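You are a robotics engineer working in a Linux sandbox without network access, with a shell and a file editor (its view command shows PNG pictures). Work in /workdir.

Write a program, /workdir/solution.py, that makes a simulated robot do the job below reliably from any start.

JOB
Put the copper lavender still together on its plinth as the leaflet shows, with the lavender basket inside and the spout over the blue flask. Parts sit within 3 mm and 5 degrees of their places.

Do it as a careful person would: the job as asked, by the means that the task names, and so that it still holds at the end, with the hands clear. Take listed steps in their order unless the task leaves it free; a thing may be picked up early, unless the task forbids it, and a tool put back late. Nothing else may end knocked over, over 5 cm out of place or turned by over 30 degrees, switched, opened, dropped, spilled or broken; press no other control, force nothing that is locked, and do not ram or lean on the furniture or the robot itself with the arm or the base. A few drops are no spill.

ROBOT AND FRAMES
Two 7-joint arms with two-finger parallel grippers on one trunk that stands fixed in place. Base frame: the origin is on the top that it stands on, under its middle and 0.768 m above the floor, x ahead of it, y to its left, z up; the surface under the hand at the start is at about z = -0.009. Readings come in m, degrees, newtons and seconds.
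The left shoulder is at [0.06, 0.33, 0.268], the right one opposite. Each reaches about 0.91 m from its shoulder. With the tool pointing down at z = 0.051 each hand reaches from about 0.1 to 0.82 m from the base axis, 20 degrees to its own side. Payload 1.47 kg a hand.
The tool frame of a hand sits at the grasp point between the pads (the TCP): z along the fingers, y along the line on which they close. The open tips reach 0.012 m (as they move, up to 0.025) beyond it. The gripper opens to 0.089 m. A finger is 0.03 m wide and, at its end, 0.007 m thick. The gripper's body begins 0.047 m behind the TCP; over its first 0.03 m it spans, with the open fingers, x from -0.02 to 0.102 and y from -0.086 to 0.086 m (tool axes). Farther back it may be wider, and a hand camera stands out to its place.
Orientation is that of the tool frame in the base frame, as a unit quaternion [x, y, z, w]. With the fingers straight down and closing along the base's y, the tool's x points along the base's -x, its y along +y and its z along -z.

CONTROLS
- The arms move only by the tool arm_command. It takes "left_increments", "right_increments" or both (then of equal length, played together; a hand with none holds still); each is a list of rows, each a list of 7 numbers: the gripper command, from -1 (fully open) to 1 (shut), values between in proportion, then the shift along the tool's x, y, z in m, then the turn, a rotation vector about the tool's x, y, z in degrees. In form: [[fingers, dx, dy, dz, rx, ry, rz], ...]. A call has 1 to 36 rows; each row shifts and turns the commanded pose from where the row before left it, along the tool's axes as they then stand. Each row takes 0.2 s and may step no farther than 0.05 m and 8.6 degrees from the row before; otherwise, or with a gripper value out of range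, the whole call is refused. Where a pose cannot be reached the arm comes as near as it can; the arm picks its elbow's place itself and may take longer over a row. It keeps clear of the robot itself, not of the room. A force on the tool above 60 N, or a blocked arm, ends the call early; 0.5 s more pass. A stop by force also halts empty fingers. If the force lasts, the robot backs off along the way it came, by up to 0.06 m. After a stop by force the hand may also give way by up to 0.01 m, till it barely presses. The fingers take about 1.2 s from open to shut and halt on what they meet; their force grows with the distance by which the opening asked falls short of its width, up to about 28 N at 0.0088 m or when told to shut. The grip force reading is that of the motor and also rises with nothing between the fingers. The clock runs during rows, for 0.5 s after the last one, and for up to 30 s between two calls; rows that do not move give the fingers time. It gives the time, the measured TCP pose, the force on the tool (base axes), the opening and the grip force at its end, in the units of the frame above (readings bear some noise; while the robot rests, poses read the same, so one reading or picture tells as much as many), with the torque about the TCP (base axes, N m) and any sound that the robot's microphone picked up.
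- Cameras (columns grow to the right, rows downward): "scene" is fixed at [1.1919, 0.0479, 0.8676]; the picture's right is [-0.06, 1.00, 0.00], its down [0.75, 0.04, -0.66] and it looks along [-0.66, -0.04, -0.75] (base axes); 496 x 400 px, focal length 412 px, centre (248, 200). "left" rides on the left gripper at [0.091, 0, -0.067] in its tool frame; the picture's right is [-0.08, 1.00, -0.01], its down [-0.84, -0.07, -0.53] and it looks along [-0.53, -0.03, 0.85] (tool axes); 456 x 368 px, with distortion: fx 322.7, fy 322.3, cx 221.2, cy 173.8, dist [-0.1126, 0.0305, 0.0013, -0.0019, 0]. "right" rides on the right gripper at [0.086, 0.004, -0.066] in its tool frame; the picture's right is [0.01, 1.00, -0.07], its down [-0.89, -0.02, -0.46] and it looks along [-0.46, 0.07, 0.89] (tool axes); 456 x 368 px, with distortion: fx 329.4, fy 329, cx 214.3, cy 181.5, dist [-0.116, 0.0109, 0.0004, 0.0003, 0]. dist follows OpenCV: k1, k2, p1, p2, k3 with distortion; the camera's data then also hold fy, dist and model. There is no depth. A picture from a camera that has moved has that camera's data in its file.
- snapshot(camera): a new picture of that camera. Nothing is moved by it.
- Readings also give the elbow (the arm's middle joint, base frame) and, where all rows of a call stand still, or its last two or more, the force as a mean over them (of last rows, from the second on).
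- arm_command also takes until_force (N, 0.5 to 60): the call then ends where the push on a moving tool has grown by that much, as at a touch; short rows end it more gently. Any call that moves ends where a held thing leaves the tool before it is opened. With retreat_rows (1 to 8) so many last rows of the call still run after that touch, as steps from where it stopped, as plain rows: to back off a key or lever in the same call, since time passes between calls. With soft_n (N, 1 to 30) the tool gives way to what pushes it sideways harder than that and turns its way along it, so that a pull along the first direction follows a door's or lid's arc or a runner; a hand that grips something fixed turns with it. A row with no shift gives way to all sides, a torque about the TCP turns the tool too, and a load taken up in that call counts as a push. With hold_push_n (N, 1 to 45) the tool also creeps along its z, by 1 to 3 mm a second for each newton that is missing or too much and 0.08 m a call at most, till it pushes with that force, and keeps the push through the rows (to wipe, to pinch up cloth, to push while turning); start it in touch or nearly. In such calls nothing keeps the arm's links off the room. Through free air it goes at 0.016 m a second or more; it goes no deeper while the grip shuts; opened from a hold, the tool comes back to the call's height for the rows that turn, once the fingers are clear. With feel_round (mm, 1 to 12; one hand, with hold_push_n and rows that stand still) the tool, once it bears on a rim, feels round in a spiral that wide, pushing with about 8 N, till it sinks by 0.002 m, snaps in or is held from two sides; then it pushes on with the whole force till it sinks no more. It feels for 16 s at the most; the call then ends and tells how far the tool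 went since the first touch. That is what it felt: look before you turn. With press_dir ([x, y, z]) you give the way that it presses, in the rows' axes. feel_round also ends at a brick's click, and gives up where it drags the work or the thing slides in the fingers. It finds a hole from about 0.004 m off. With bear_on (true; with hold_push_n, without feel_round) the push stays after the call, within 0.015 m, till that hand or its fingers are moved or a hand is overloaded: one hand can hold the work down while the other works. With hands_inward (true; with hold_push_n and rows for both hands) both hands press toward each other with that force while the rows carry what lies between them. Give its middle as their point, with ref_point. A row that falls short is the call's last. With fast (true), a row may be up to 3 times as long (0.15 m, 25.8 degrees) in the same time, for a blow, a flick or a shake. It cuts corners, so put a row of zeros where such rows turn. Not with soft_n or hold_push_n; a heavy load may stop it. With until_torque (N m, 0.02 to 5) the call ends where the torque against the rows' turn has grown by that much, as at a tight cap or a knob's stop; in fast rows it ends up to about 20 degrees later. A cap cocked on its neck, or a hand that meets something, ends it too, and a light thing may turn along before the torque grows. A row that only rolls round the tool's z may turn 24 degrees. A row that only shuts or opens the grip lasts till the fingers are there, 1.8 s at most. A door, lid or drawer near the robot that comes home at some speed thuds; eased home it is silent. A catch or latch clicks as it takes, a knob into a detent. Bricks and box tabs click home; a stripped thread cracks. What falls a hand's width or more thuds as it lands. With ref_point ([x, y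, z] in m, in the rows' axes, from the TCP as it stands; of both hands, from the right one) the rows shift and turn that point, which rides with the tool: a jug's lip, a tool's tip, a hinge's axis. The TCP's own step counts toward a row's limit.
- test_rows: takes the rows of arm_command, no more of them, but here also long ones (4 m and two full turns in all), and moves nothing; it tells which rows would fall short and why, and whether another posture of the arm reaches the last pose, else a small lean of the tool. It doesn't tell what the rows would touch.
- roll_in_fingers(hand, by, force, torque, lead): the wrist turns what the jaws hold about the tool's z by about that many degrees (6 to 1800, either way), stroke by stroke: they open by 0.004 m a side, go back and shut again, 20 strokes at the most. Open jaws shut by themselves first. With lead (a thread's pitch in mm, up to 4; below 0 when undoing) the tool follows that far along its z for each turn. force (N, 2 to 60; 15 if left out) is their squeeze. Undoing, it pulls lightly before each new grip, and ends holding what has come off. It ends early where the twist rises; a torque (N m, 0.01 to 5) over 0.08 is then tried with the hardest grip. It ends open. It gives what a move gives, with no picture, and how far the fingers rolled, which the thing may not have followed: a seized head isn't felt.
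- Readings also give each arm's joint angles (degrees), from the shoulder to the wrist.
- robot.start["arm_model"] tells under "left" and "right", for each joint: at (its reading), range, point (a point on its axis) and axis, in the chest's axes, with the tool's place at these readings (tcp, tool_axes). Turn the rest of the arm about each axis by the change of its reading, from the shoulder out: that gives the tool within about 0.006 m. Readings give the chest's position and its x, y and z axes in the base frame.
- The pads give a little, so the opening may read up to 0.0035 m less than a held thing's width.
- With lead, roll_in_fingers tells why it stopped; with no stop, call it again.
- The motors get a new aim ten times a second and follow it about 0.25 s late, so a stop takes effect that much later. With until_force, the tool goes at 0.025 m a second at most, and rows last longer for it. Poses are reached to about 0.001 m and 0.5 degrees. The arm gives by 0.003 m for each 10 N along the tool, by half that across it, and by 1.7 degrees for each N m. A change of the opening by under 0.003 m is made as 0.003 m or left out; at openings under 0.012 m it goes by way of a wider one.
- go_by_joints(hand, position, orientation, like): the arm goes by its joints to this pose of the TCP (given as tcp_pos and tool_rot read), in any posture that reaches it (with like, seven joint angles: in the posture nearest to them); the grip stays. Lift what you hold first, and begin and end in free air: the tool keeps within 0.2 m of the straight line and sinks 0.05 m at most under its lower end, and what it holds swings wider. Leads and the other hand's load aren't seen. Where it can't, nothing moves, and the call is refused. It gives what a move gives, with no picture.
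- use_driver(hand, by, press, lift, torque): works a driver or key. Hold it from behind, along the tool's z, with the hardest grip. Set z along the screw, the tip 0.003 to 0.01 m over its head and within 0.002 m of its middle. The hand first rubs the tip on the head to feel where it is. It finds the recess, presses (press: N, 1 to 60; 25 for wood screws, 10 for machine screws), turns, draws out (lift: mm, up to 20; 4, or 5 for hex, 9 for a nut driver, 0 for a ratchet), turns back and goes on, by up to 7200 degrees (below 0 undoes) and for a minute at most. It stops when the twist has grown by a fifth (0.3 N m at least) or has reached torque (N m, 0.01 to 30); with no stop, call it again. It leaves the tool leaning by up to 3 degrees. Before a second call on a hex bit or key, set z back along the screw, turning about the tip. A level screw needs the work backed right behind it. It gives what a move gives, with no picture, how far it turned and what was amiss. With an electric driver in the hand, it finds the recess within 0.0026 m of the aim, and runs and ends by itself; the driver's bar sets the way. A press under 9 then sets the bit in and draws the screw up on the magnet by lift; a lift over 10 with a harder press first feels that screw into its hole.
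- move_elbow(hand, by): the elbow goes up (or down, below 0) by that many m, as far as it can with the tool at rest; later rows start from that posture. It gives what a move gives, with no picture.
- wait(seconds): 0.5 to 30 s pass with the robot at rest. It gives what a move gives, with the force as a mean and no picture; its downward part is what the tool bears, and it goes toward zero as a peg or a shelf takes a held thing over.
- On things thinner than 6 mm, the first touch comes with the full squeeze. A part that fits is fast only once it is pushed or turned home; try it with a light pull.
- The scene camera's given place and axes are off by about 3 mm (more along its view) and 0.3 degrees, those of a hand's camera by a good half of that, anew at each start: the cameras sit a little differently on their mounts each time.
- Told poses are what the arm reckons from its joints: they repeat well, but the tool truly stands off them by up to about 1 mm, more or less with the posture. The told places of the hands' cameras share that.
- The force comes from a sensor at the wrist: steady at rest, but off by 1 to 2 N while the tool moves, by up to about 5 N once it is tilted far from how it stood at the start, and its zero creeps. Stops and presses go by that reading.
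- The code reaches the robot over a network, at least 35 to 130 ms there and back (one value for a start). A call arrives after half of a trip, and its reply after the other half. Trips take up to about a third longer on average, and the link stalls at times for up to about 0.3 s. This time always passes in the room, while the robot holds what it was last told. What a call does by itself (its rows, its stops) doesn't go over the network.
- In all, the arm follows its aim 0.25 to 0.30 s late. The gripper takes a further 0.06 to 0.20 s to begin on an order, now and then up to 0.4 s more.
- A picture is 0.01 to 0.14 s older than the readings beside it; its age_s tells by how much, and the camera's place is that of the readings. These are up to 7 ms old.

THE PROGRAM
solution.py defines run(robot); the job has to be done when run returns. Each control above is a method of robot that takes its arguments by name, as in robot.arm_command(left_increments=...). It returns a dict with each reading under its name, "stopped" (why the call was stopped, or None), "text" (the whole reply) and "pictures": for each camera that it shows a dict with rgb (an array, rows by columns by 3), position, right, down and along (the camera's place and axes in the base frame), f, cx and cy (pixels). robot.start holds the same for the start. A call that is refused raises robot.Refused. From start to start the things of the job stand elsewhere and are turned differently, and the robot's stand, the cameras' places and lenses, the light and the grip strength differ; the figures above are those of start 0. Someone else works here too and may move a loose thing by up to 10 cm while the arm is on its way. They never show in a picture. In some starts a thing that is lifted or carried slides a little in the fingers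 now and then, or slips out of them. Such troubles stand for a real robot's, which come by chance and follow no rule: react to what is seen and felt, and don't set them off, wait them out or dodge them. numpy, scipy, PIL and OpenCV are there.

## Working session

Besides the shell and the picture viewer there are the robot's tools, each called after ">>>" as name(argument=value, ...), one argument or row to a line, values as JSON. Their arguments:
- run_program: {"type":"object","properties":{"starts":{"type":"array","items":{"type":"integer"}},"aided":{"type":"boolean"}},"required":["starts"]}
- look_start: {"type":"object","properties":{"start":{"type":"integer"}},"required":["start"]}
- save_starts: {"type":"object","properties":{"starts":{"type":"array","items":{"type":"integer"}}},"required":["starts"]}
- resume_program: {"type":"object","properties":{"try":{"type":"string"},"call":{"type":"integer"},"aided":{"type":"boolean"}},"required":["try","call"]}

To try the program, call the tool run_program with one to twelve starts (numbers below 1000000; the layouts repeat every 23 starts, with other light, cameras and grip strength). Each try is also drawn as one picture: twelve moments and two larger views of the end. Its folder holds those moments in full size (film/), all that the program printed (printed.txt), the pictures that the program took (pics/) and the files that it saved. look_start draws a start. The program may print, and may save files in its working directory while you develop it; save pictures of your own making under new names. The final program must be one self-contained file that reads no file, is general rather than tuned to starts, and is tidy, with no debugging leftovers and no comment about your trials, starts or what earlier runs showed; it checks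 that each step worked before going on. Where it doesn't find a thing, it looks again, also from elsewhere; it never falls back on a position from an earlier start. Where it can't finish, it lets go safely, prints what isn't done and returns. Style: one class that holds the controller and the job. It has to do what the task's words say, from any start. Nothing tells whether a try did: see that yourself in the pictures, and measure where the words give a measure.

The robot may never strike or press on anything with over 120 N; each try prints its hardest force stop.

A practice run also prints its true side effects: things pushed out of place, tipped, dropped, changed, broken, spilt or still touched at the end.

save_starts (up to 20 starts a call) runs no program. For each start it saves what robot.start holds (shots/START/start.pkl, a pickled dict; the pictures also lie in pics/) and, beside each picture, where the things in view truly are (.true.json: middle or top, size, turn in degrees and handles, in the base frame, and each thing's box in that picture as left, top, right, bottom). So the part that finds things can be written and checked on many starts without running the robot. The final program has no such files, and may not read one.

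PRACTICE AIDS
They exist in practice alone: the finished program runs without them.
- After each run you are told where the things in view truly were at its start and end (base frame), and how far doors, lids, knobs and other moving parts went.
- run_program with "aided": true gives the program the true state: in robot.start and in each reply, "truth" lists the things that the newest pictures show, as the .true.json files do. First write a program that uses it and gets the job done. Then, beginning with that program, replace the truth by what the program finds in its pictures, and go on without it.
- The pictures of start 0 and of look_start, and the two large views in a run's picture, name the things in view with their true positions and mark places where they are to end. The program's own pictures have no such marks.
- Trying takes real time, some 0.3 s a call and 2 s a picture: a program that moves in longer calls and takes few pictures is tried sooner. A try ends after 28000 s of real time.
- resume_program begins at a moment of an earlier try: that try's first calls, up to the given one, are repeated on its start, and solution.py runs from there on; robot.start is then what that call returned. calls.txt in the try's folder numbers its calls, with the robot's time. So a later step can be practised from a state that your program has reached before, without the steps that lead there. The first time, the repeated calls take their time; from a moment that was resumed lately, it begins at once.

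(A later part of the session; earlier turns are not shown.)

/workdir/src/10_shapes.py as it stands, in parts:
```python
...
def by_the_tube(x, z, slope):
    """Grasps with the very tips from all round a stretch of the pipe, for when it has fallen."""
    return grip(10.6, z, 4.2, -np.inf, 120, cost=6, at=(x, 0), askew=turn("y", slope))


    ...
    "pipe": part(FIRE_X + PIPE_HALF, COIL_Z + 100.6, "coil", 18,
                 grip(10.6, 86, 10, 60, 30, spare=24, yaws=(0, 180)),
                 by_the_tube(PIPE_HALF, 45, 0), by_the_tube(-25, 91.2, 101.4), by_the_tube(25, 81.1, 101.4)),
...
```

>>> resume_program(
  try="015_start20",
  call=731,
  aided=true,
)

```text
start 20: the program ran to its end; ended at 1692 s after 190 calls; force stops 0; side effects: none; picture: runs/016_start20/film.png
truly, at the start (base frame, m): spirit burner middle [0.687, 0.118, 0.023], turned 178.0 degrees; iron fire ring middle [0.4, -0.307, 0.032], turned 3.0 degrees; copper boiler middle [0.537, 0.215, 0.044], turned -117.0 degrees; copper column middle [0.599, -0.517, 0.038], turned 1.0 degrees; lavender basket middle [0.415, 0.24, 0.039], turned 105.0 degrees; onion dome middle [0.624, -0.351, 0.044], turned 136.0 degrees; blue essence flask middle [0.669, -0.422, 0.03], turned -106.0 degrees; cooling pot middle [0.457, -0.547, 0.038], turned 171.0 degrees; cooling coil middle [0.689, 0.309, 0.064], turned 16.0 degrees; swan neck pipe middle [0.659, -0.068, 0.061], turned 86.0 degrees; leaflet middle [0.25, 0.245, 0.126], turned 79.0 degrees; tomato jar lid middle [0.252, -0.224, 0.121], turned to -0.0 degrees (shut 0.0, open 115.0); still plinth middle [0.5, -0.085, 0.051], turned 86.0 degrees; still parts board middle [0.549, -0.089, 0.034], turned 86.0 degrees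; tomato jar middle [0.252, -0.223, 0.054], turned -30.0 degrees
truly, at the end (base frame, m): iron fire ring middle [0.493, -0.178, 0.05], turned 71.0 degrees; copper boiler middle [0.493, -0.179, 0.106], turned -157.0 degrees; copper column middle [0.493, -0.179, 0.165], turned 39.0 degrees; onion dome middle [0.492, -0.178, 0.225], turned 157.0 degrees; blue essence flask middle [0.509, 0.037, 0.047], turned 50.0 degrees; cooling pot middle [0.504, -0.019, 0.128], turned 86.0 degrees; cooling coil middle [0.502, -0.04, 0.153], turned 85.0 degrees; swan neck pipe middle [0.496, -0.109, 0.247], turned 86.0 degrees; rusk packet middle [0.172, -0.606, 0.086], turned 137.0 degrees; tomato jar clasp middle [0.225, -0.271, 0.116], turned to 0.0 degrees (shut 0.0, open 85.0); tomato jar lid middle [0.252, -0.224, 0.121], turned to -0.0 degrees (shut 0.0, open 115.0); leaflet middle [0.25, 0.245, 0.126], turned 79.0 degrees
truly, parts that move: tomato jar lid turns from 0 (shut) to 115 (open) degrees: -0 at the start, -0 to -0 on the way, -0 at the end; tomato jar clasp turns from 0 (shut) to 85 (open) degrees: 0 at the start, 0 to 0 on the way, 0 at the end
Trying again: no way was found to take hold of the pipe.
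Trying again: no way was found to take hold of the pipe.
Trying again: the right hand did not get to its pose.
Trying again: no way was found to take hold of the pipe.
Trying again: no way was found to take hold of the pipe.
Trying again: no way was found to take hold of the pipe.
Trying again: no way was found to take hold of the pipe.
```

```bash
cd /workdir && sed 's/  */ /g' runs/016_start20/log.txt | grep -v "goals 1 cost inf\|cost [12]\.. right" | cut -c1-200 | head -70
```

```text
[1202s v1 cpu4.8] seek:pipe err [-0.7 -2. -3.2] tilt 83.5/91 dyaw -0.3 at [578 -61 2] tilt 83.5 q 0.58/21
[1218s v4 cpu1.5] inspect:pipe err [-0.4 -0.5 -0.2] tilt 90.0/91 dyaw -0.2 at [578 -59 10] tilt 90.0 q 0.53/1
[1218s v4 cpu1.4] choose_grasp:pipe goals 96 cost 19.4 left lean 110 w 10.9 grip [ 48.7 -66.7 22. ]
[1218s v4 cpu7.2] choose_grasp:pipe goals 96 cost inf
[1218s v4 cpu7.7] choose_grasp:pipe goals 96 cost inf
 MISHAP ['', 'work:'] no way was found to take hold of the pipe
[1259s v7 cpu1.4] inspect:pipe err [-0.4 -0.4 -0.1] tilt 90.0/91 dyaw -0.5 at [578 -59 10] tilt 90.0 q 0.49/1
[1259s v7 cpu1.4] choose_grasp:pipe goals 96 cost 19.3 left lean 110 w 10.9 grip [ 48.7 -66.7 22. ]
[1259s v7 cpu6.5] choose_grasp:pipe goals 96 cost inf
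[1259s v7 cpu7.7] choose_grasp:pipe goals 96 cost inf
 MISHAP ['', 'work:'] no way was found to take hold of the pipe
[1307s v10 cpu1.6] inspect:pipe err [-0.3 -0.3 0.1] tilt 90.0/91 dyaw -0.3 at [578 -59 11] tilt 90.0 q 0.58/1
[1307s v10 cpu2.7] choose_grasp:pipe goals 1 cost 21.1 right lean 90 w 10.9 grip [ -9. -85.1 20.7]
[1339s v13 cpu0.2] see_held:pipe err [0.4 0.1 0.2] tilt 90.4/91 dyaw 0.7 grip [ -9.9 -85.9 20. ] [-180. 10.5 -90.7] w 10.3 q [68. 44. 45.]
[1339s v13 cpu0.0] route:right NONE [656.1 -96.6 62. ] [478.5 -83.1 312.5]
[1348s v13 cpu1.4] swing_over:right [478.4 -83.6 490.3]
[1348s v13 cpu0.0] route:right NONE [478.4 -83.6 490.3] [478.5 -83.1 312.5]
[1352s v13 cpu0.0] swing_over:right [ 319.6 -520.5 490.2]
[1352s v13 cpu0.0] route:right NONE [ 319.6 -520.5 490.2] [478.5 -83.1 312.5]
 MISHAP ['', 'work:', 'put:pipe'] the right hand did not get to its pose
[1364s v14 cpu0.2] see_held:pipe err [-0. 0.9 -1.5] tilt 90.1/91 dyaw 1.1 grip [-10.2 -86.2 20.6] [-180. 10.1 -90.8] w 10.3 q [39. 31.]
[1384s v16 cpu0.0] lift_elbow:left still 0.09 [ 1.3 -31.1 -24.5 110.4 -12.4 98.1 13.3]
[1387s v17 cpu0.2] see_held:pipe err [0.6 1.2 1.4] tilt 91.1/91 dyaw 0.0 grip [ -8.4 -85.8 16.7] [-179.2 11.2 -91.7] w 10.3 q [68.]
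[1394s v17 cpu0.0] lower:right 18.4
[1414s v20 cpu1.6] inspect:pipe err [-0.4 0. -0.3] tilt 90.0/91 dyaw 0.1 at [577 -62 10] tilt 90.0 q 0.54/1
[1414s v20 cpu1.3] choose_grasp:pipe goals 96 cost 19.6 left lean 110 w 10.9 grip [ 48.7 -66.7 22. ]
[1414s v20 cpu6.5] choose_grasp:pipe goals 96 cost inf
[1414s v20 cpu7.2] choose_grasp:pipe goals 96 cost inf
 MISHAP ['', 'work:'] no way was found to take hold of the pipe
[1455s v23 cpu1.3] inspect:pipe err [-0.1 0. -0.4] tilt 90.0/91 dyaw -0.1 at [577 -62 10] tilt 90.0 q 0.47/1
[1455s v23 cpu1.4] choose_grasp:pipe goals 96 cost 19.5 left lean 110 w 10.9 grip [ 48.7 -66.7 22. ]
[1455s v23 cpu7.0] choose_grasp:pipe goals 96 cost inf
[1455s v23 cpu7.4] choose_grasp:pipe goals 96 cost inf
 MISHAP ['', 'work:'] no way was found to take hold of the pipe
[1498s v26 cpu1.5] inspect:pipe err [-0.5 0.2 0. ] tilt 90.0/91 dyaw 0.1 at [577 -62 11] tilt 90.0 q 0.53/1
[1498s v26 cpu1.4] choose_grasp:pipe goals 96 cost 19.6 left lean 110 w 10.9 grip [ 48.7 -66.7 22. ]
[1498s v26 cpu6.9] choose_grasp:pipe goals 96 cost inf
[1498s v26 cpu7.0] choose_grasp:pipe goals 96 cost inf
 MISHAP ['', 'work:'] no way was found to take hold of the pipe
[1540s v29 cpu1.4] inspect:pipe err [-0.3 0.1 -0.3] tilt 90.0/91 dyaw 0.1 at [577 -62 10] tilt 90.0 q 0.50/1
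[1540s v29 cpu1.4] choose_grasp:pipe goals 96 cost 19.5 left lean 110 w 10.9 grip [ 48.7 -66.7 22. ]
[1540s v29 cpu7.0] choose_grasp:pipe goals 96 cost inf
[1540s v29 cpu7.5] choose_grasp:pipe goals 96 cost inf
 MISHAP ['', 'work:'] no way was found to take hold of the pipe
[1582s v32 cpu1.5] inspect:pipe err [-0.4 0.3 0.1] tilt 90.0/91 dyaw 0.3 at [577 -62 11] tilt 90.0 q 0.49/1
[1582s v32 cpu2.8] choose_grasp:pipe goals 1 cost 22.6 right lean 90 w 10.9 grip [ -9. -85.1 20.7]
[1582s v32 cpu0.4] choose_grasp:pipe goals 1 cost 17.4 right lean 90 w 10.9 grip [ 45.3 -69. 20.7]
[1602s v35 cpu0.1] see_held:pipe err [-0.4 0.7 -0.2] tilt 90.2/91 dyaw 1.1 grip [ -9.8 -86. 20.6] [-180. 10.5 -90.1] w 10.3 q [68. 45. 45.]
[1612s v35 cpu0.0] lift_elbow:right still 0.10 [ 48.6 -13.2 3.8 149.7 -115.2 67.5 41.4]
[1612s v36 cpu0.1] see_held:pipe err [0.9 0.3 0.2] tilt 1.9/1 dyaw 0.8 grip [-10.5 -85.3 22.1] [-180. 10. -88.4] w 10.3 q [39. 40.]
[1638s v38 cpu0.0] lift_elbow:left still 0.09 [ 1.1 -31.4 -24.5 110.8 -12.2 97.9 13.2]
[1640s v39 cpu0.2] see_held:pipe err [ 0.2 0.1 -0.5] tilt 0.7/1 dyaw 0.7 grip [ -9.6 -85.9 20.5] [-179.8 10.9 -89.7] w 10.3 q [55.]
[1649s v39 cpu0.0] lower:right 7.5
[1671s v42 cpu1.0] inspect:pipe err [ 0. -0.1 0.2] tilt 0.8/0 dyaw -0.3 off [-0.2 2.5 -0.5] tilt 0.8 yaw 0.0 misfit 0.62 q 0.55/1
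[1684s v45 cpu2.4] check_still: ['burner', 'fire ring', 'boiler', 'column', 'basket', 'dome', 'flask', 'cooling pot', 'coil', 'pipe'] [56. 46. 58. 37.] q 0.58/4
[1692s v45 cpu198.1] work: placed 10
```

```bash
cd /workdir/dev && export OMP_NUM_THREADS=1; sed -i 's/return grip(10.6, z, 4.2, -np.inf/return grip(10.2, z, 3.6, -np.inf/; s/grip(10.6, 86, 10, 60, 30/grip(10.2, 86, 10, 60, 30/' ../src/10_shapes.py; (timeout 560 python3 dry.py lying 0 12 pipe > /tmp/d1.txt 2>&1 &) ; timeout 560 python3 dry.py lying 12 23 pipe; sleep 10; cat /tmp/d1.txt
```

```text
12 pipe [639  90  10] [ 0.5 -0.9  0. ] pipe:18 13s
13 pipe [ 568 -145   15] [-1.  -0.2  0. ] pipe:14 17s
14 pipe [667  63  10] [ 0. -1.  0.] pipe:18 handover:left gap 0.027 12s
15 pipe [ 571 -156   14] [-0.4  0.9  0. ] pipe:19 aside:pipe/90 pipe:17 handover:left gap 0.029 38s
16 pipe [481  24  10] [1.  0.3 0. ] pipe:23 handover:right gap 0.029 14s
17 pipe [ 599 -130    6] [1.  0.2 0. ] pipe:19 aside:pipe/90 pipe:19 34s
18 pipe [ 595 -258   12] [ 0.3 -0.9  0. ] pipe:16 aside:pipe/90 pipe:18 37s
19 pipe [629  31  11] [-0.9 -0.4  0. ] pipe:18 12s
20 pipe [641  45  10] [ 0.6 -0.8  0. ] pipe:18 aside:pipe/90 pipe:17 33s
21 pipe [391  60   9] [ 0.7 -0.7  0. ] pipe:17 13s
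22 pipe [674 -70  13] [-0.4 -0.9  0. ] pipe:16 10s
0 pipe [607  46   7] [ 0.3 -0.9  0. ] pipe:19 aside:pipe/90 pipe:17 29s
1 pipe [544 -33  10] [-0.1 -1.   0. ] pipe:18 aside:pipe/0 13s
2 pipe [536 -59   8] [-0.6  0.8  0. ] pipe:inf MISHAP no way was found to take hold of the pipe FAIL:pipe 47s
3 pipe [527 -58  12] [ 0.9 -0.5  0. ] pipe:16 aside:pipe/0 9s
4 pipe [636 -42  13] [-0.2 -1.   0. ] pipe:16 aside:pipe/0 10s
5 pipe [ 538 -112   13] [-0.2  1.   0. ] pipe:19 aside:pipe/90 pipe:17 handover:left gap 0.028 35s
6 pipe [480 -29  11] [ 0.3 -1.   0. ] pipe:20 aside:pipe/90 pipe:17 handover:left gap 0.030 42s
7 pipe [ 570 -104    6] [-0.3  0.9  0. ] pipe:19 aside:pipe/90 pipe:18 handover:left gap 0.033 NOROUTE:left[568  61 578]>[320 520 420] 40s
```

```bash
cd /workdir && python3 dev/build.py hooks && cat > dev/judge.py <<'EOF'
"""judge.py RUN: end errors from the folder's truth, if it is kept there"""
import sys,glob,os
for d in sorted(glob.glob(f'/workdir/runs/{sys.argv[1]}*'))[:1]: print(d,os.listdir(d))
EOF
python3 dev/judge.py 015
```

```text
2105 lines
/workdir/runs/015_start10 ['log.txt', 'film', 'calls.txt', 'views.pkl', 'solution.py', 'replies.txt', 'printed.txt', 'pics', 'film.png']
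```

>>> run_program(
  starts=[9,22,26,30,33,34,35,38,42,43],
  aided=true,
)

```text
start 9: the program ran to its end; ended at 1273 s after 699 calls; force stops 0; side effects: none; picture: runs/017_start9/film.png
truly, at the start (base frame, m): spirit burner middle [0.53, 0.063, 0.025], turned -50.0 degrees; iron fire ring middle [0.143, -0.073, 0.035], turned 100.0 degrees; copper boiler middle [0.668, 0.309, 0.047], turned -98.0 degrees; copper column middle [0.141, -0.26, 0.04], turned 168.0 degrees; lavender basket middle [0.679, 0.205, 0.041], turned -79.0 degrees; onion dome middle [0.231, -0.248, 0.047], turned -9.0 degrees; blue essence flask middle [0.563, -0.02, 0.032], turned -24.0 degrees; cooling pot middle [0.067, -0.177, 0.044], turned 156.0 degrees; cooling coil middle [0.773, 0.199, 0.066], turned 111.0 degrees; swan neck pipe middle [0.509, -0.017, 0.063], turned 41.0 degrees; leaflet middle [0.432, 0.501, 0.129], turned 54.0 degrees; still plinth middle [0.382, 0.082, 0.053], turned 41.0 degrees; still parts board middle [0.415, 0.045, 0.036], turned 41.0 degrees; pestle middle [0.205, 0.579, 0.076], turned 36.0 degrees
truly, at the end (base frame, m): iron fire ring middle [0.313, 0.02, 0.052], turned 94.0 degrees; copper boiler middle [0.312, 0.02, 0.108], turned -149.0 degrees; copper column middle [0.312, 0.02, 0.168], turned -153.0 degrees; onion dome middle [0.311, 0.021, 0.227], turned -46.0 degrees; blue essence flask middle [0.475, 0.164, 0.05], turned -111.0 degrees; cooling pot middle [0.431, 0.126, 0.13], turned 42.0 degrees; cooling coil middle [0.414, 0.112, 0.155], turned 43.0 degrees; swan neck pipe middle [0.362, 0.066, 0.249], turned 41.0 degrees; leaflet middle [0.432, 0.501, 0.129], turned 54.0 degrees; pestle middle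 [0.205, 0.579, 0.076], turned 36.0 degrees
Trying again: the burner does not look to be where it was.
Trying again: the hand met something on its way to the column.
Trying again: the hand met something on its way to the column.
Trying again: the hand met something on its way to the column.
Trying again: the hand met something on its way to the column.
Trying again: the hand met something on its way to the column.
Trying again: the hand met something on its way to the column.

start 22: the program ran to its end; ended at 892 s after 546 calls; force stops 0; side effects: none; picture: runs/017_start22/film.png
truly, at the start (base frame, m): spirit burner middle [0.712, -0.04, 0.021], turned 171.0 degrees; iron fire ring middle [0.338, -0.401, 0.034], turned 135.0 degrees; copper boiler middle [0.466, 0.302, 0.041], turned 21.0 degrees; copper column middle [0.575, -0.574, 0.039], turned 40.0 degrees; lavender basket middle [0.63, 0.059, 0.04], turned 175.0 degrees; onion dome middle [0.624, -0.406, 0.045], turned 95.0 degrees; blue essence flask middle [0.705, -0.249, 0.02], turned 169.0 degrees; cooling pot middle [0.412, -0.552, 0.043], turned 35.0 degrees; cooling coil middle [0.603, 0.247, 0.064], turned 133.0 degrees; swan neck pipe middle [0.627, -0.159, 0.061], turned 84.0 degrees; still plinth middle [0.467, -0.171, 0.052], turned 84.0 degrees; still parts board middle [0.516, -0.176, 0.035], turned 84.0 degrees; leaflet middle [0.228, 0.157, 0.129], turned 82.0 degrees
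truly, at the end (base frame, m): iron fire ring middle [0.457, -0.264, 0.051], turned 57.0 degrees; copper boiler middle [0.457, -0.265, 0.105], turned -66.0 degrees; copper column middle [0.456, -0.265, 0.163], turned 71.0 degrees; onion dome middle [0.455, -0.264, 0.221], turned 151.0 degrees; blue essence flask middle [0.48, -0.048, 0.048], turned -102.0 degrees; cooling pot middle [0.474, -0.104, 0.126], turned 84.0 degrees; cooling coil middle [0.47, -0.127, 0.151], turned 85.0 degrees; swan neck pipe middle [0.462, -0.195, 0.242], turned 84.0 degrees; rice jar middle [0.171, -0.651, 0.088], turned -78.0 degrees
Trying again: the cooling pot slipped out of the fingers.

start 26: the program ran to its end; ended at 776 s after 482 calls; force stops 0; side effects: none; picture: runs/017_start26/film.png
truly, at the start (base frame, m): spirit burner middle [0.648, 0.105, 0.024], turned 176.0 degrees; iron fire ring middle [0.195, -0.037, 0.033], turned -31.0 degrees; copper boiler middle [0.702, 0.337, 0.045], turned 89.0 degrees; copper column middle [0.206, -0.314, 0.038], turned -27.0 degrees; lavender basket middle [0.781, 0.084, 0.039], turned 1.0 degrees; onion dome middle [0.39, -0.241, 0.045], turned -127.0 degrees; blue essence flask middle [0.561, -0.18, 0.019], turned -64.0 degrees; cooling pot middle [0.177, -0.213, 0.042], turned 78.0 degrees; cooling coil middle [0.604, 0.273, 0.063], turned -69.0 degrees; swan neck pipe middle [0.564, -0.049, 0.06], turned 39.0 degrees; leaflet middle [0.448, 0.483, 0.128], turned 28.0 degrees; still plinth middle [0.447, 0.051, 0.051], turned 39.0 degrees; still parts board middle [0.477, 0.014, 0.034], turned 39.0 degrees
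truly, at the end (base frame, m): iron fire ring middle [0.377, -0.006, 0.05], turned -13.0 degrees; copper boiler middle [0.377, -0.005, 0.104], turned 35.0 degrees; copper column middle [0.377, -0.005, 0.161], turned 46.0 degrees; onion dome middle [0.377, -0.005, 0.219], turned -96.0 degrees; blue essence flask middle [0.539, 0.126, 0.047], turned 11.0 degrees; cooling pot middle [0.497, 0.09, 0.125], turned 39.0 degrees; cooling coil middle [0.481, 0.077, 0.15], turned 40.0 degrees; swan neck pipe middle [0.429, 0.036, 0.241], turned 39.0 degrees; leaflet middle [0.448, 0.483, 0.128], turned 28.0 degrees
truly, parts that move: brown carton back bottom flap turns from 90 (shut) to 0 (open) degrees: 0 at the start, 0 to 0 on the way, 0 at the end; brown carton back wall turns from 90 (shut) to 0 (open) degrees: 178 at the start, 178 to 178 on the way, 178 at the end

start 30: the program ran to its end; ended at 1020 s after 594 calls; force stops 0; side effects: none; picture: runs/017_start30/film.png
truly, at the start (base frame, m): spirit burner middle [0.674, 0.027, 0.019], turned 145.0 degrees; iron fire ring middle [0.184, -0.039, 0.028], turned -113.0 degrees; copper boiler middle [0.695, 0.328, 0.04], turned -174.0 degrees; copper column middle [0.299, -0.31, 0.034], turned -62.0 degrees; lavender basket middle [0.712, 0.157, 0.034], turned 117.0 degrees; onion dome middle [0.288, -0.152, 0.04], turned -159.0 degrees; blue essence flask middle [0.453, -0.142, 0.026], turned -174.0 degrees; cooling pot middle [0.157, -0.209, 0.038], turned -168.0 degrees; cooling coil middle [0.646, 0.222, 0.06], turned 148.0 degrees; swan neck pipe middle [0.559, -0.016, 0.057], turned 47.0 degrees; leaflet middle [0.412, 0.481, 0.123], turned 55.0 degrees; still plinth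 middle [0.428, 0.068, 0.047], turned 47.0 degrees; still parts board middle [0.463, 0.036, 0.03], turned 47.0 degrees
truly, at the end (base frame, m): iron fire ring middle [0.365, 0.003, 0.046], turned -88.0 degrees; copper boiler middle [0.365, 0.002, 0.101], turned 147.0 degrees; copper column middle [0.366, 0.003, 0.16], turned -114.0 degrees; onion dome middle [0.366, 0.003, 0.219], turned -135.0 degrees; blue essence flask middle [0.51, 0.156, 0.043], turned -146.0 degrees; cooling pot middle [0.472, 0.117, 0.123], turned 50.0 degrees; cooling coil middle [0.46, 0.101, 0.148], turned 100.0 degrees; swan neck pipe middle [0.413, 0.052, 0.241], turned 47.0 degrees; leaflet middle [0.412, 0.481, 0.123], turned 55.0 degrees

start 33: the program ran to its end; ended at 817 s after 498 calls; force stops 0; side effects: none; picture: runs/017_start33/film.png
truly, at the start (base frame, m): spirit burner middle [0.6, 0.107, 0.027], turned 66.0 degrees; iron fire ring middle [0.229, -0.128, 0.036], turned -88.0 degrees; copper boiler middle [0.654, 0.369, 0.048], turned -52.0 degrees; copper column middle [0.243, -0.346, 0.042], turned -14.0 degrees; lavender basket middle [0.73, 0.165, 0.042], turned -52.0 degrees; onion dome middle [0.34, -0.169, 0.048], turned 77.0 degrees; blue essence flask middle [0.468, -0.135, 0.034], turned -164.0 degrees; cooling pot middle [0.115, -0.161, 0.045], turned -118.0 degrees; cooling coil middle [0.598, 0.248, 0.066], turned -170.0 degrees; swan neck pipe middle [0.546, -0.025, 0.063], turned 47.0 degrees; leaflet middle [0.427, 0.477, 0.132], turned 45.0 degrees; still plinth middle [0.411, 0.059, 0.054], turned 47.0 degrees; still parts board middle [0.447, 0.026, 0.037], turned 47.0 degrees; tomato jar lid middle [0.22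, 0.569, 0.126], turned to -0.0 degrees (shut 0.0, open 115.0); tomato jar middle [0.221, 0.569, 0.059], turned -115.0 degrees
truly, at the end (base frame, m): iron fire ring middle [0.348, -0.009, 0.053], turned -33.0 degrees; copper boiler middle [0.349, -0.01, 0.106], turned -103.0 degrees; copper column middle [0.349, -0.01, 0.164], turned -95.0 degrees; onion dome middle [0.349, -0.009, 0.221], turned 91.0 degrees; blue essence flask middle [0.493, 0.149, 0.051], turned -129.0 degrees; cooling pot middle [0.455, 0.108, 0.127], turned 48.0 degrees; cooling coil middle [0.439, 0.093, 0.152], turned 49.0 degrees; swan neck pipe middle [0.394, 0.043, 0.242], turned 48.0 degrees; tomato jar lid middle [0.22, 0.569, 0.126], turned to -0.0 degrees (shut 0.0, open 115.0); leaflet middle [0.427, 0.477, 0.132], turned 45.0 degrees; tomato jar middle [0.221, 0.569, 0.059], turned -115.0 degrees
truly, parts that move: tomato jar lid turns from 0 (shut) to 115 (open) degrees: -0 at the start, -0 to -0 on the way, -0 at the end; tomato jar clasp turns from 0 (shut) to 85 (open) degrees: 0 at the start, 0 to 0 on the way, 0 at the end; tomato jar lid turns from 0 (shut) to 115 (open) degrees: -0 at the start, -0 to -0 on the way, -0 at the end; tomato jar lid turns from 0 (shut) to 115 (open) degrees: -0 at the start, -0 to -0 on the way, -0 at the end; tomato jar clasp turns from 0 (shut) to 85 (open) degrees: 0 at the start, 0 to 0 on the way, 0 at the end; tomato jar clasp turns from 0 (shut) to 85 (open) degrees: 0 at the start, 0 to 0 on the way, 0 at the end

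start 34: the program ran to its end; ended at 2118 s after 1469 calls; force stops 0; side effects: none; picture: runs/017_start34/film.png
truly, at the start (base frame, m): spirit burner middle [0.614, 0.005, 0.026], turned 159.0 degrees; iron fire ring middle [0.404, -0.393, 0.035], turned -78.0 degrees; copper boiler middle [0.409, 0.159, 0.047], turned 19.0 degrees; copper column middle [0.494, -0.517, 0.04], turned 158.0 degrees; lavender basket middle [0.633, 0.233, 0.041], turned 18.0 degrees; onion dome middle [0.549, -0.417, 0.047], turned -93.0 degrees; blue essence flask middle [0.696, -0.259, 0.015], turned -94.0 degrees; cooling pot middle [0.386, -0.484, 0.044], turned 1.0 degrees; cooling coil middle [0.58, 0.125, 0.065], turned -10.0 degrees; swan neck pipe middle [0.598, -0.123, 0.063], turned 86.0 degrees; still plinth middle [0.448, -0.141, 0.053], turned 86.0 degrees; still parts board middle [0.494, -0.144, 0.036], turned 86.0 degrees; leaflet middle [0.235, 0.168, 0.13], turned 86.0 degrees
truly, at the end (base frame, m): iron fire ring middle [0.443, -0.225, 0.052], turned -7.0 degrees; copper boiler middle [0.443, -0.226, 0.106], turned -23.0 degrees; copper column middle [0.443, -0.226, 0.164], turned -165.0 degrees; onion dome middle [0.442, -0.227, 0.222], turned 145.0 degrees; blue essence flask middle [0.456, -0.019, 0.049], turned 47.0 degrees; cooling pot middle [0.453, -0.074, 0.127], turned 87.0 degrees; cooling coil middle [0.579, 0.132, 0.065], turned -10.0 degrees; swan neck pipe middle [0.598, -0.116, 0.063], turned 86.0 degrees; rusk packet middle [0.215, -0.658, 0.09], turned 118.0 degrees
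truly, parts that move: brown carton back bottom flap turns from 90 (shut) to 0 (open) degrees: 0 at the start, 0 to 0 on the way, 0 at the end; brown carton front bottom flap turns from 90 (shut) to 0 (open) degrees: 0 at the start, 0 to 0 on the way, 0 at the end; brown carton right bottom flap turns from 90 (shut) to 0 (open) degrees: -0 at the start, -0 to -0 on the way, -0 at the end
Trying again: the column slipped out of the fingers.
Trying again: the column does not look to be where it was.
Trying again: the right hand did not get to its pose.
Trying again: the right hand did not get to its pose.
Trying again: the dome slipped out of the fingers.
solution.py:1825: UserWarning: Gimbal lock detected. Setting third angle to zero since it is not possible to uniquely determine all angles.
  self.see_held()
Trying again: the flask does not look to be where it was.
Giving up: too many tries were needed for the cooling pot. Not done: cooling pot, coil, pipe.

start 35: the program ran to its end; ended at 834 s after 489 calls; force stops 0; side effects: none; picture: runs/017_start35/film.png
truly, at the start (base frame, m): spirit burner middle [0.651, 0.189, 0.022], turned 142.0 degrees; iron fire ring middle [0.418, -0.263, 0.031], turned -51.0 degrees; copper boiler middle [0.398, 0.309, 0.043], turned -130.0 degrees; copper column middle [0.693, -0.294, 0.037], turned 2.0 degrees; lavender basket middle [0.678, 0.348, 0.037], turned -101.0 degrees; onion dome middle [0.665, -0.396, 0.043], turned -11.0 degrees; blue essence flask middle [0.689, -0.205, 0.029], turned 70.0 degrees; cooling pot middle [0.522, -0.441, 0.04], turned -20.0 degrees; cooling coil middle [0.463, 0.215, 0.061], turned -56.0 degrees; swan neck pipe middle [0.644, 0.004, 0.058], turned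 92.0 degrees; still plinth middle [0.492, -0.031, 0.049], turned 92.0 degrees; leaflet middle [0.239, 0.242, 0.127], turned 91.0 degrees; still parts board middle [0.54, -0.029, 0.032], turned 92.0 degrees
truly, at the end (base frame, m): iron fire ring middle [0.497, -0.122, 0.048], turned -6.0 degrees; copper boiler middle [0.497, -0.122, 0.101], turned -170.0 degrees; copper column middle [0.496, -0.122, 0.158], turned 97.0 degrees; onion dome middle [0.496, -0.122, 0.215], turned 53.0 degrees; blue essence flask middle [0.488, 0.088, 0.045], turned 84.0 degrees; cooling pot middle [0.489, 0.033, 0.122], turned 93.0 degrees; cooling coil middle [0.488, 0.011, 0.147], turned 91.0 degrees; swan neck pipe middle [0.492, -0.056, 0.237], turned 93.0 degrees; leaflet middle [0.239, 0.242, 0.127], turned 91.0 degrees

start 38: the program ran to its end; ended at 799 s after 490 calls; force stops 0; side effects: none; picture: runs/017_start38/film.png
truly, at the start (base frame, m): spirit burner middle [0.698, 0.041, 0.027], turned -124.0 degrees; iron fire ring middle [0.258, -0.147, 0.036], turned -68.0 degrees; copper boiler middle [0.624, 0.331, 0.049], turned -153.0 degrees; copper column middle [0.288, -0.411, 0.042], turned -179.0 degrees; lavender basket middle [0.823, 0.189, 0.043], turned -1.0 degrees; onion dome middle [0.436, -0.33, 0.049], turned 106.0 degrees; blue essence flask middle [0.504, -0.223, 0.034], turned 122.0 degrees; cooling pot middle [0.195, -0.269, 0.046], turned -76.0 degrees; cooling coil middle [0.64, 0.178, 0.068], turned 104.0 degrees; swan neck pipe middle [0.584, -0.068, 0.065], turned 50.0 degrees; leaflet middle [0.444, 0.463, 0.13], turned 44.0 degrees; still plinth middle [0.445, 0.011, 0.055], turned 50.0 degrees; still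 parts board middle [0.483, -0.02, 0.038], turned 50.0 degrees
truly, at the end (base frame, m): iron fire ring middle [0.385, -0.06, 0.054], turned -8.0 degrees; copper boiler middle [0.385, -0.059, 0.11], turned 153.0 degrees; copper column middle [0.385, -0.059, 0.171], turned -139.0 degrees; onion dome middle [0.385, -0.06, 0.231], turned 112.0 degrees; blue essence flask middle [0.525, 0.105, 0.052], turned 145.0 degrees; cooling pot middle [0.488, 0.062, 0.132], turned 49.0 degrees; cooling coil middle [0.473, 0.046, 0.158], turned 53.0 degrees; swan neck pipe middle [0.429, -0.007, 0.253], turned 50.0 degrees; leaflet middle [0.444, 0.463, 0.13], turned 44.0 degrees
truly, parts that move: brown carton back bottom flap turns from 90 (shut) to 0 (open) degrees: 0 at the start, 0 to 0 on the way, 0 at the end

start 42: the program ran to its end; ended at 1035 s after 595 calls; force stops 0; side effects: none; picture: runs/017_start42/film.png
truly, at the start (base frame, m): spirit burner middle [0.536, -0.11, 0.025], turned 129.0 degrees; iron fire ring middle [0.155, -0.035, 0.03], turned -27.0 degrees; copper boiler middle [0.765, 0.376, 0.04], turned 148.0 degrees; copper column middle [0.316, -0.311, 0.04], turned -53.0 degrees; lavender basket middle [0.801, 0.227, 0.041], turned 172.0 degrees; onion dome middle [0.409, -0.228, 0.046], turned -72.0 degrees; blue essence flask middle [0.652, -0.038, 0.02], turned 38.0 degrees; cooling pot middle [0.263, -0.168, 0.044], turned -90.0 degrees; cooling coil middle [0.566, 0.245, 0.066], turned -63.0 degrees; swan neck pipe middle [0.557, -0.019, 0.063], turned 48.0 degrees; leaflet middle [0.473, 0.503, 0.128], turned 52.0 degrees; green bean jar lid middle [0.178, 0.525, 0.152], turned to -0.0 degrees (shut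 0.0, open 115.0); still plinth middle [0.427, 0.061, 0.053], turned 48.0 degrees; still parts board middle [0.461, 0.03, 0.036], turned 48.0 degrees; green bean jar middle [0.178, 0.525, 0.07], turned 77.0 degrees
truly, at the end (base frame, m): iron fire ring middle [0.367, -0.004, 0.052], turned -13.0 degrees; copper boiler middle [0.366, -0.005, 0.108], turned 74.0 degrees; copper column middle [0.366, -0.005, 0.169], turned 34.0 degrees; onion dome middle [0.366, -0.006, 0.23], turned -39.0 degrees; blue essence flask middle [0.506, 0.148, 0.049], turned -44.0 degrees; cooling pot middle [0.468, 0.108, 0.131], turned 48.0 degrees; cooling coil middle [0.454, 0.092, 0.157], turned 50.0 degrees; swan neck pipe middle [0.41, 0.043, 0.252], turned 48.0 degrees; green bean jar lid middle [0.178, 0.525, 0.152], turned to -0.0 degrees (shut 0.0, open 115.0); leaflet middle [0.473, 0.503, 0.128], turned 52.0 degrees; green bean jar middle [0.178, 0.525, 0.07], turned 77.0 degrees
truly, parts that move: green bean jar lid turns from 0 (shut) to 115 (open) degrees: -0 at the start, -0 to -0 on the way, -0 at the end; green bean jar clasp turns from 0 (shut) to 85 (open) degrees: 0 at the start, 0 to 0 on the way, 0 at the end
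Trying again: the column slipped out of the fingers.
Trying again: the cooling pot slipped out of the fingers.

start 43: the program ran to its end; ended at 831 s after 431 calls; force stops 0; side effects: none; picture: runs/017_start43/film.png
truly, at the start (base frame, m): spirit burner middle [0.687, 0.118, 0.023], turned 178.0 degrees; iron fire ring middle [0.4, -0.307, 0.032], turned 3.0 degrees; copper boiler middle [0.537, 0.215, 0.044], turned -117.0 degrees; copper column middle [0.599, -0.517, 0.038], turned 1.0 degrees; lavender basket middle [0.415, 0.24, 0.039], turned 105.0 degrees; onion dome middle [0.624, -0.351, 0.044], turned 136.0 degrees; blue essence flask middle [0.669, -0.422, 0.03], turned -106.0 degrees; cooling pot middle [0.458, -0.54, 0.04], turned 171.0 degrees; cooling coil middle [0.689, 0.309, 0.064], turned 16.0 degrees; swan neck pipe middle [0.659, -0.068, 0.061], turned 86.0 degrees; still plinth middle [0.5, -0.085, 0.051], turned 86.0 degrees; leaflet middle [0.25, 0.245, 0.126], turned 79.0 degrees; still parts board middle [0.549, -0.089, 0.034], turned 86.0 degrees; tomato jar lid middle [0.232, -0.268, 0.121], turned to -0.0 degrees (shut 0.0, open 115.0); tomato jar middle [0.232, -0.268, 0.054], turned -30.0 degrees
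truly, at the end (base frame, m): iron fire ring middle [0.493, -0.178, 0.05], turned 86.0 degrees; copper boiler middle [0.493, -0.178, 0.106], turned -156.0 degrees; copper column middle [0.493, -0.178, 0.165], turned 48.0 degrees; lavender basket middle [0.492, -0.178, 0.181], turned 73.0 degrees; onion dome middle [0.492, -0.178, 0.225], turned 166.0 degrees; blue essence flask middle [0.509, 0.038, 0.047], turned 52.0 degrees; cooling pot middle [0.458, -0.54, 0.039], turned 171.0 degrees; cooling coil middle [0.689, 0.309, 0.064], turned 16.0 degrees; swan neck pipe middle [0.659, -0.068, 0.061], turned 86.0 degrees; rusk packet middle [0.173, -0.601, 0.086], turned 137.0 degrees; tomato jar clasp middle [0.204, -0.315, 0.116], turned to 0.0 degrees (shut 0.0, open 85.0); tomato jar lid middle [0.232, -0.268, 0.121], turned to -0.0 degrees (shut 0.0, open 115.0); leaflet middle [0.25, 0.245, 0.126], turned 79.0 degrees
truly, parts that move: tomato jar lid turns from 0 (shut) to 115 (open) degrees: -0 at the start, -0 to -0 on the way, -0 at the end; tomato jar clasp turns from 0 (shut) to 85 (open) degrees: 0 at the start, 0 to 0 on the way, 0 at the end
Trying again: no way was found to take hold of the cooling pot.
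Trying again: no way was found to take hold of the cooling pot.
Trying again: no way was found to take hold of the cooling pot.
Trying again: no way was found to take hold of the cooling pot.
Trying again: no way was found to take hold of the cooling pot.
Trying again: no way was found to take hold of the cooling pot.
Trying again: no way was found to take hold of the cooling pot.
Trying again: the cooling pot does not look to be where it was.
Trying again: the right hand did not get to its pose.
Trying again: the right hand did not get to its pose.
Trying again: the right hand did not get to its pose.
Trying again: no way was found to take hold of the cooling pot.
Giving up: too many tries were needed for the cooling pot. Not done: cooling pot, coil, pipe.
```

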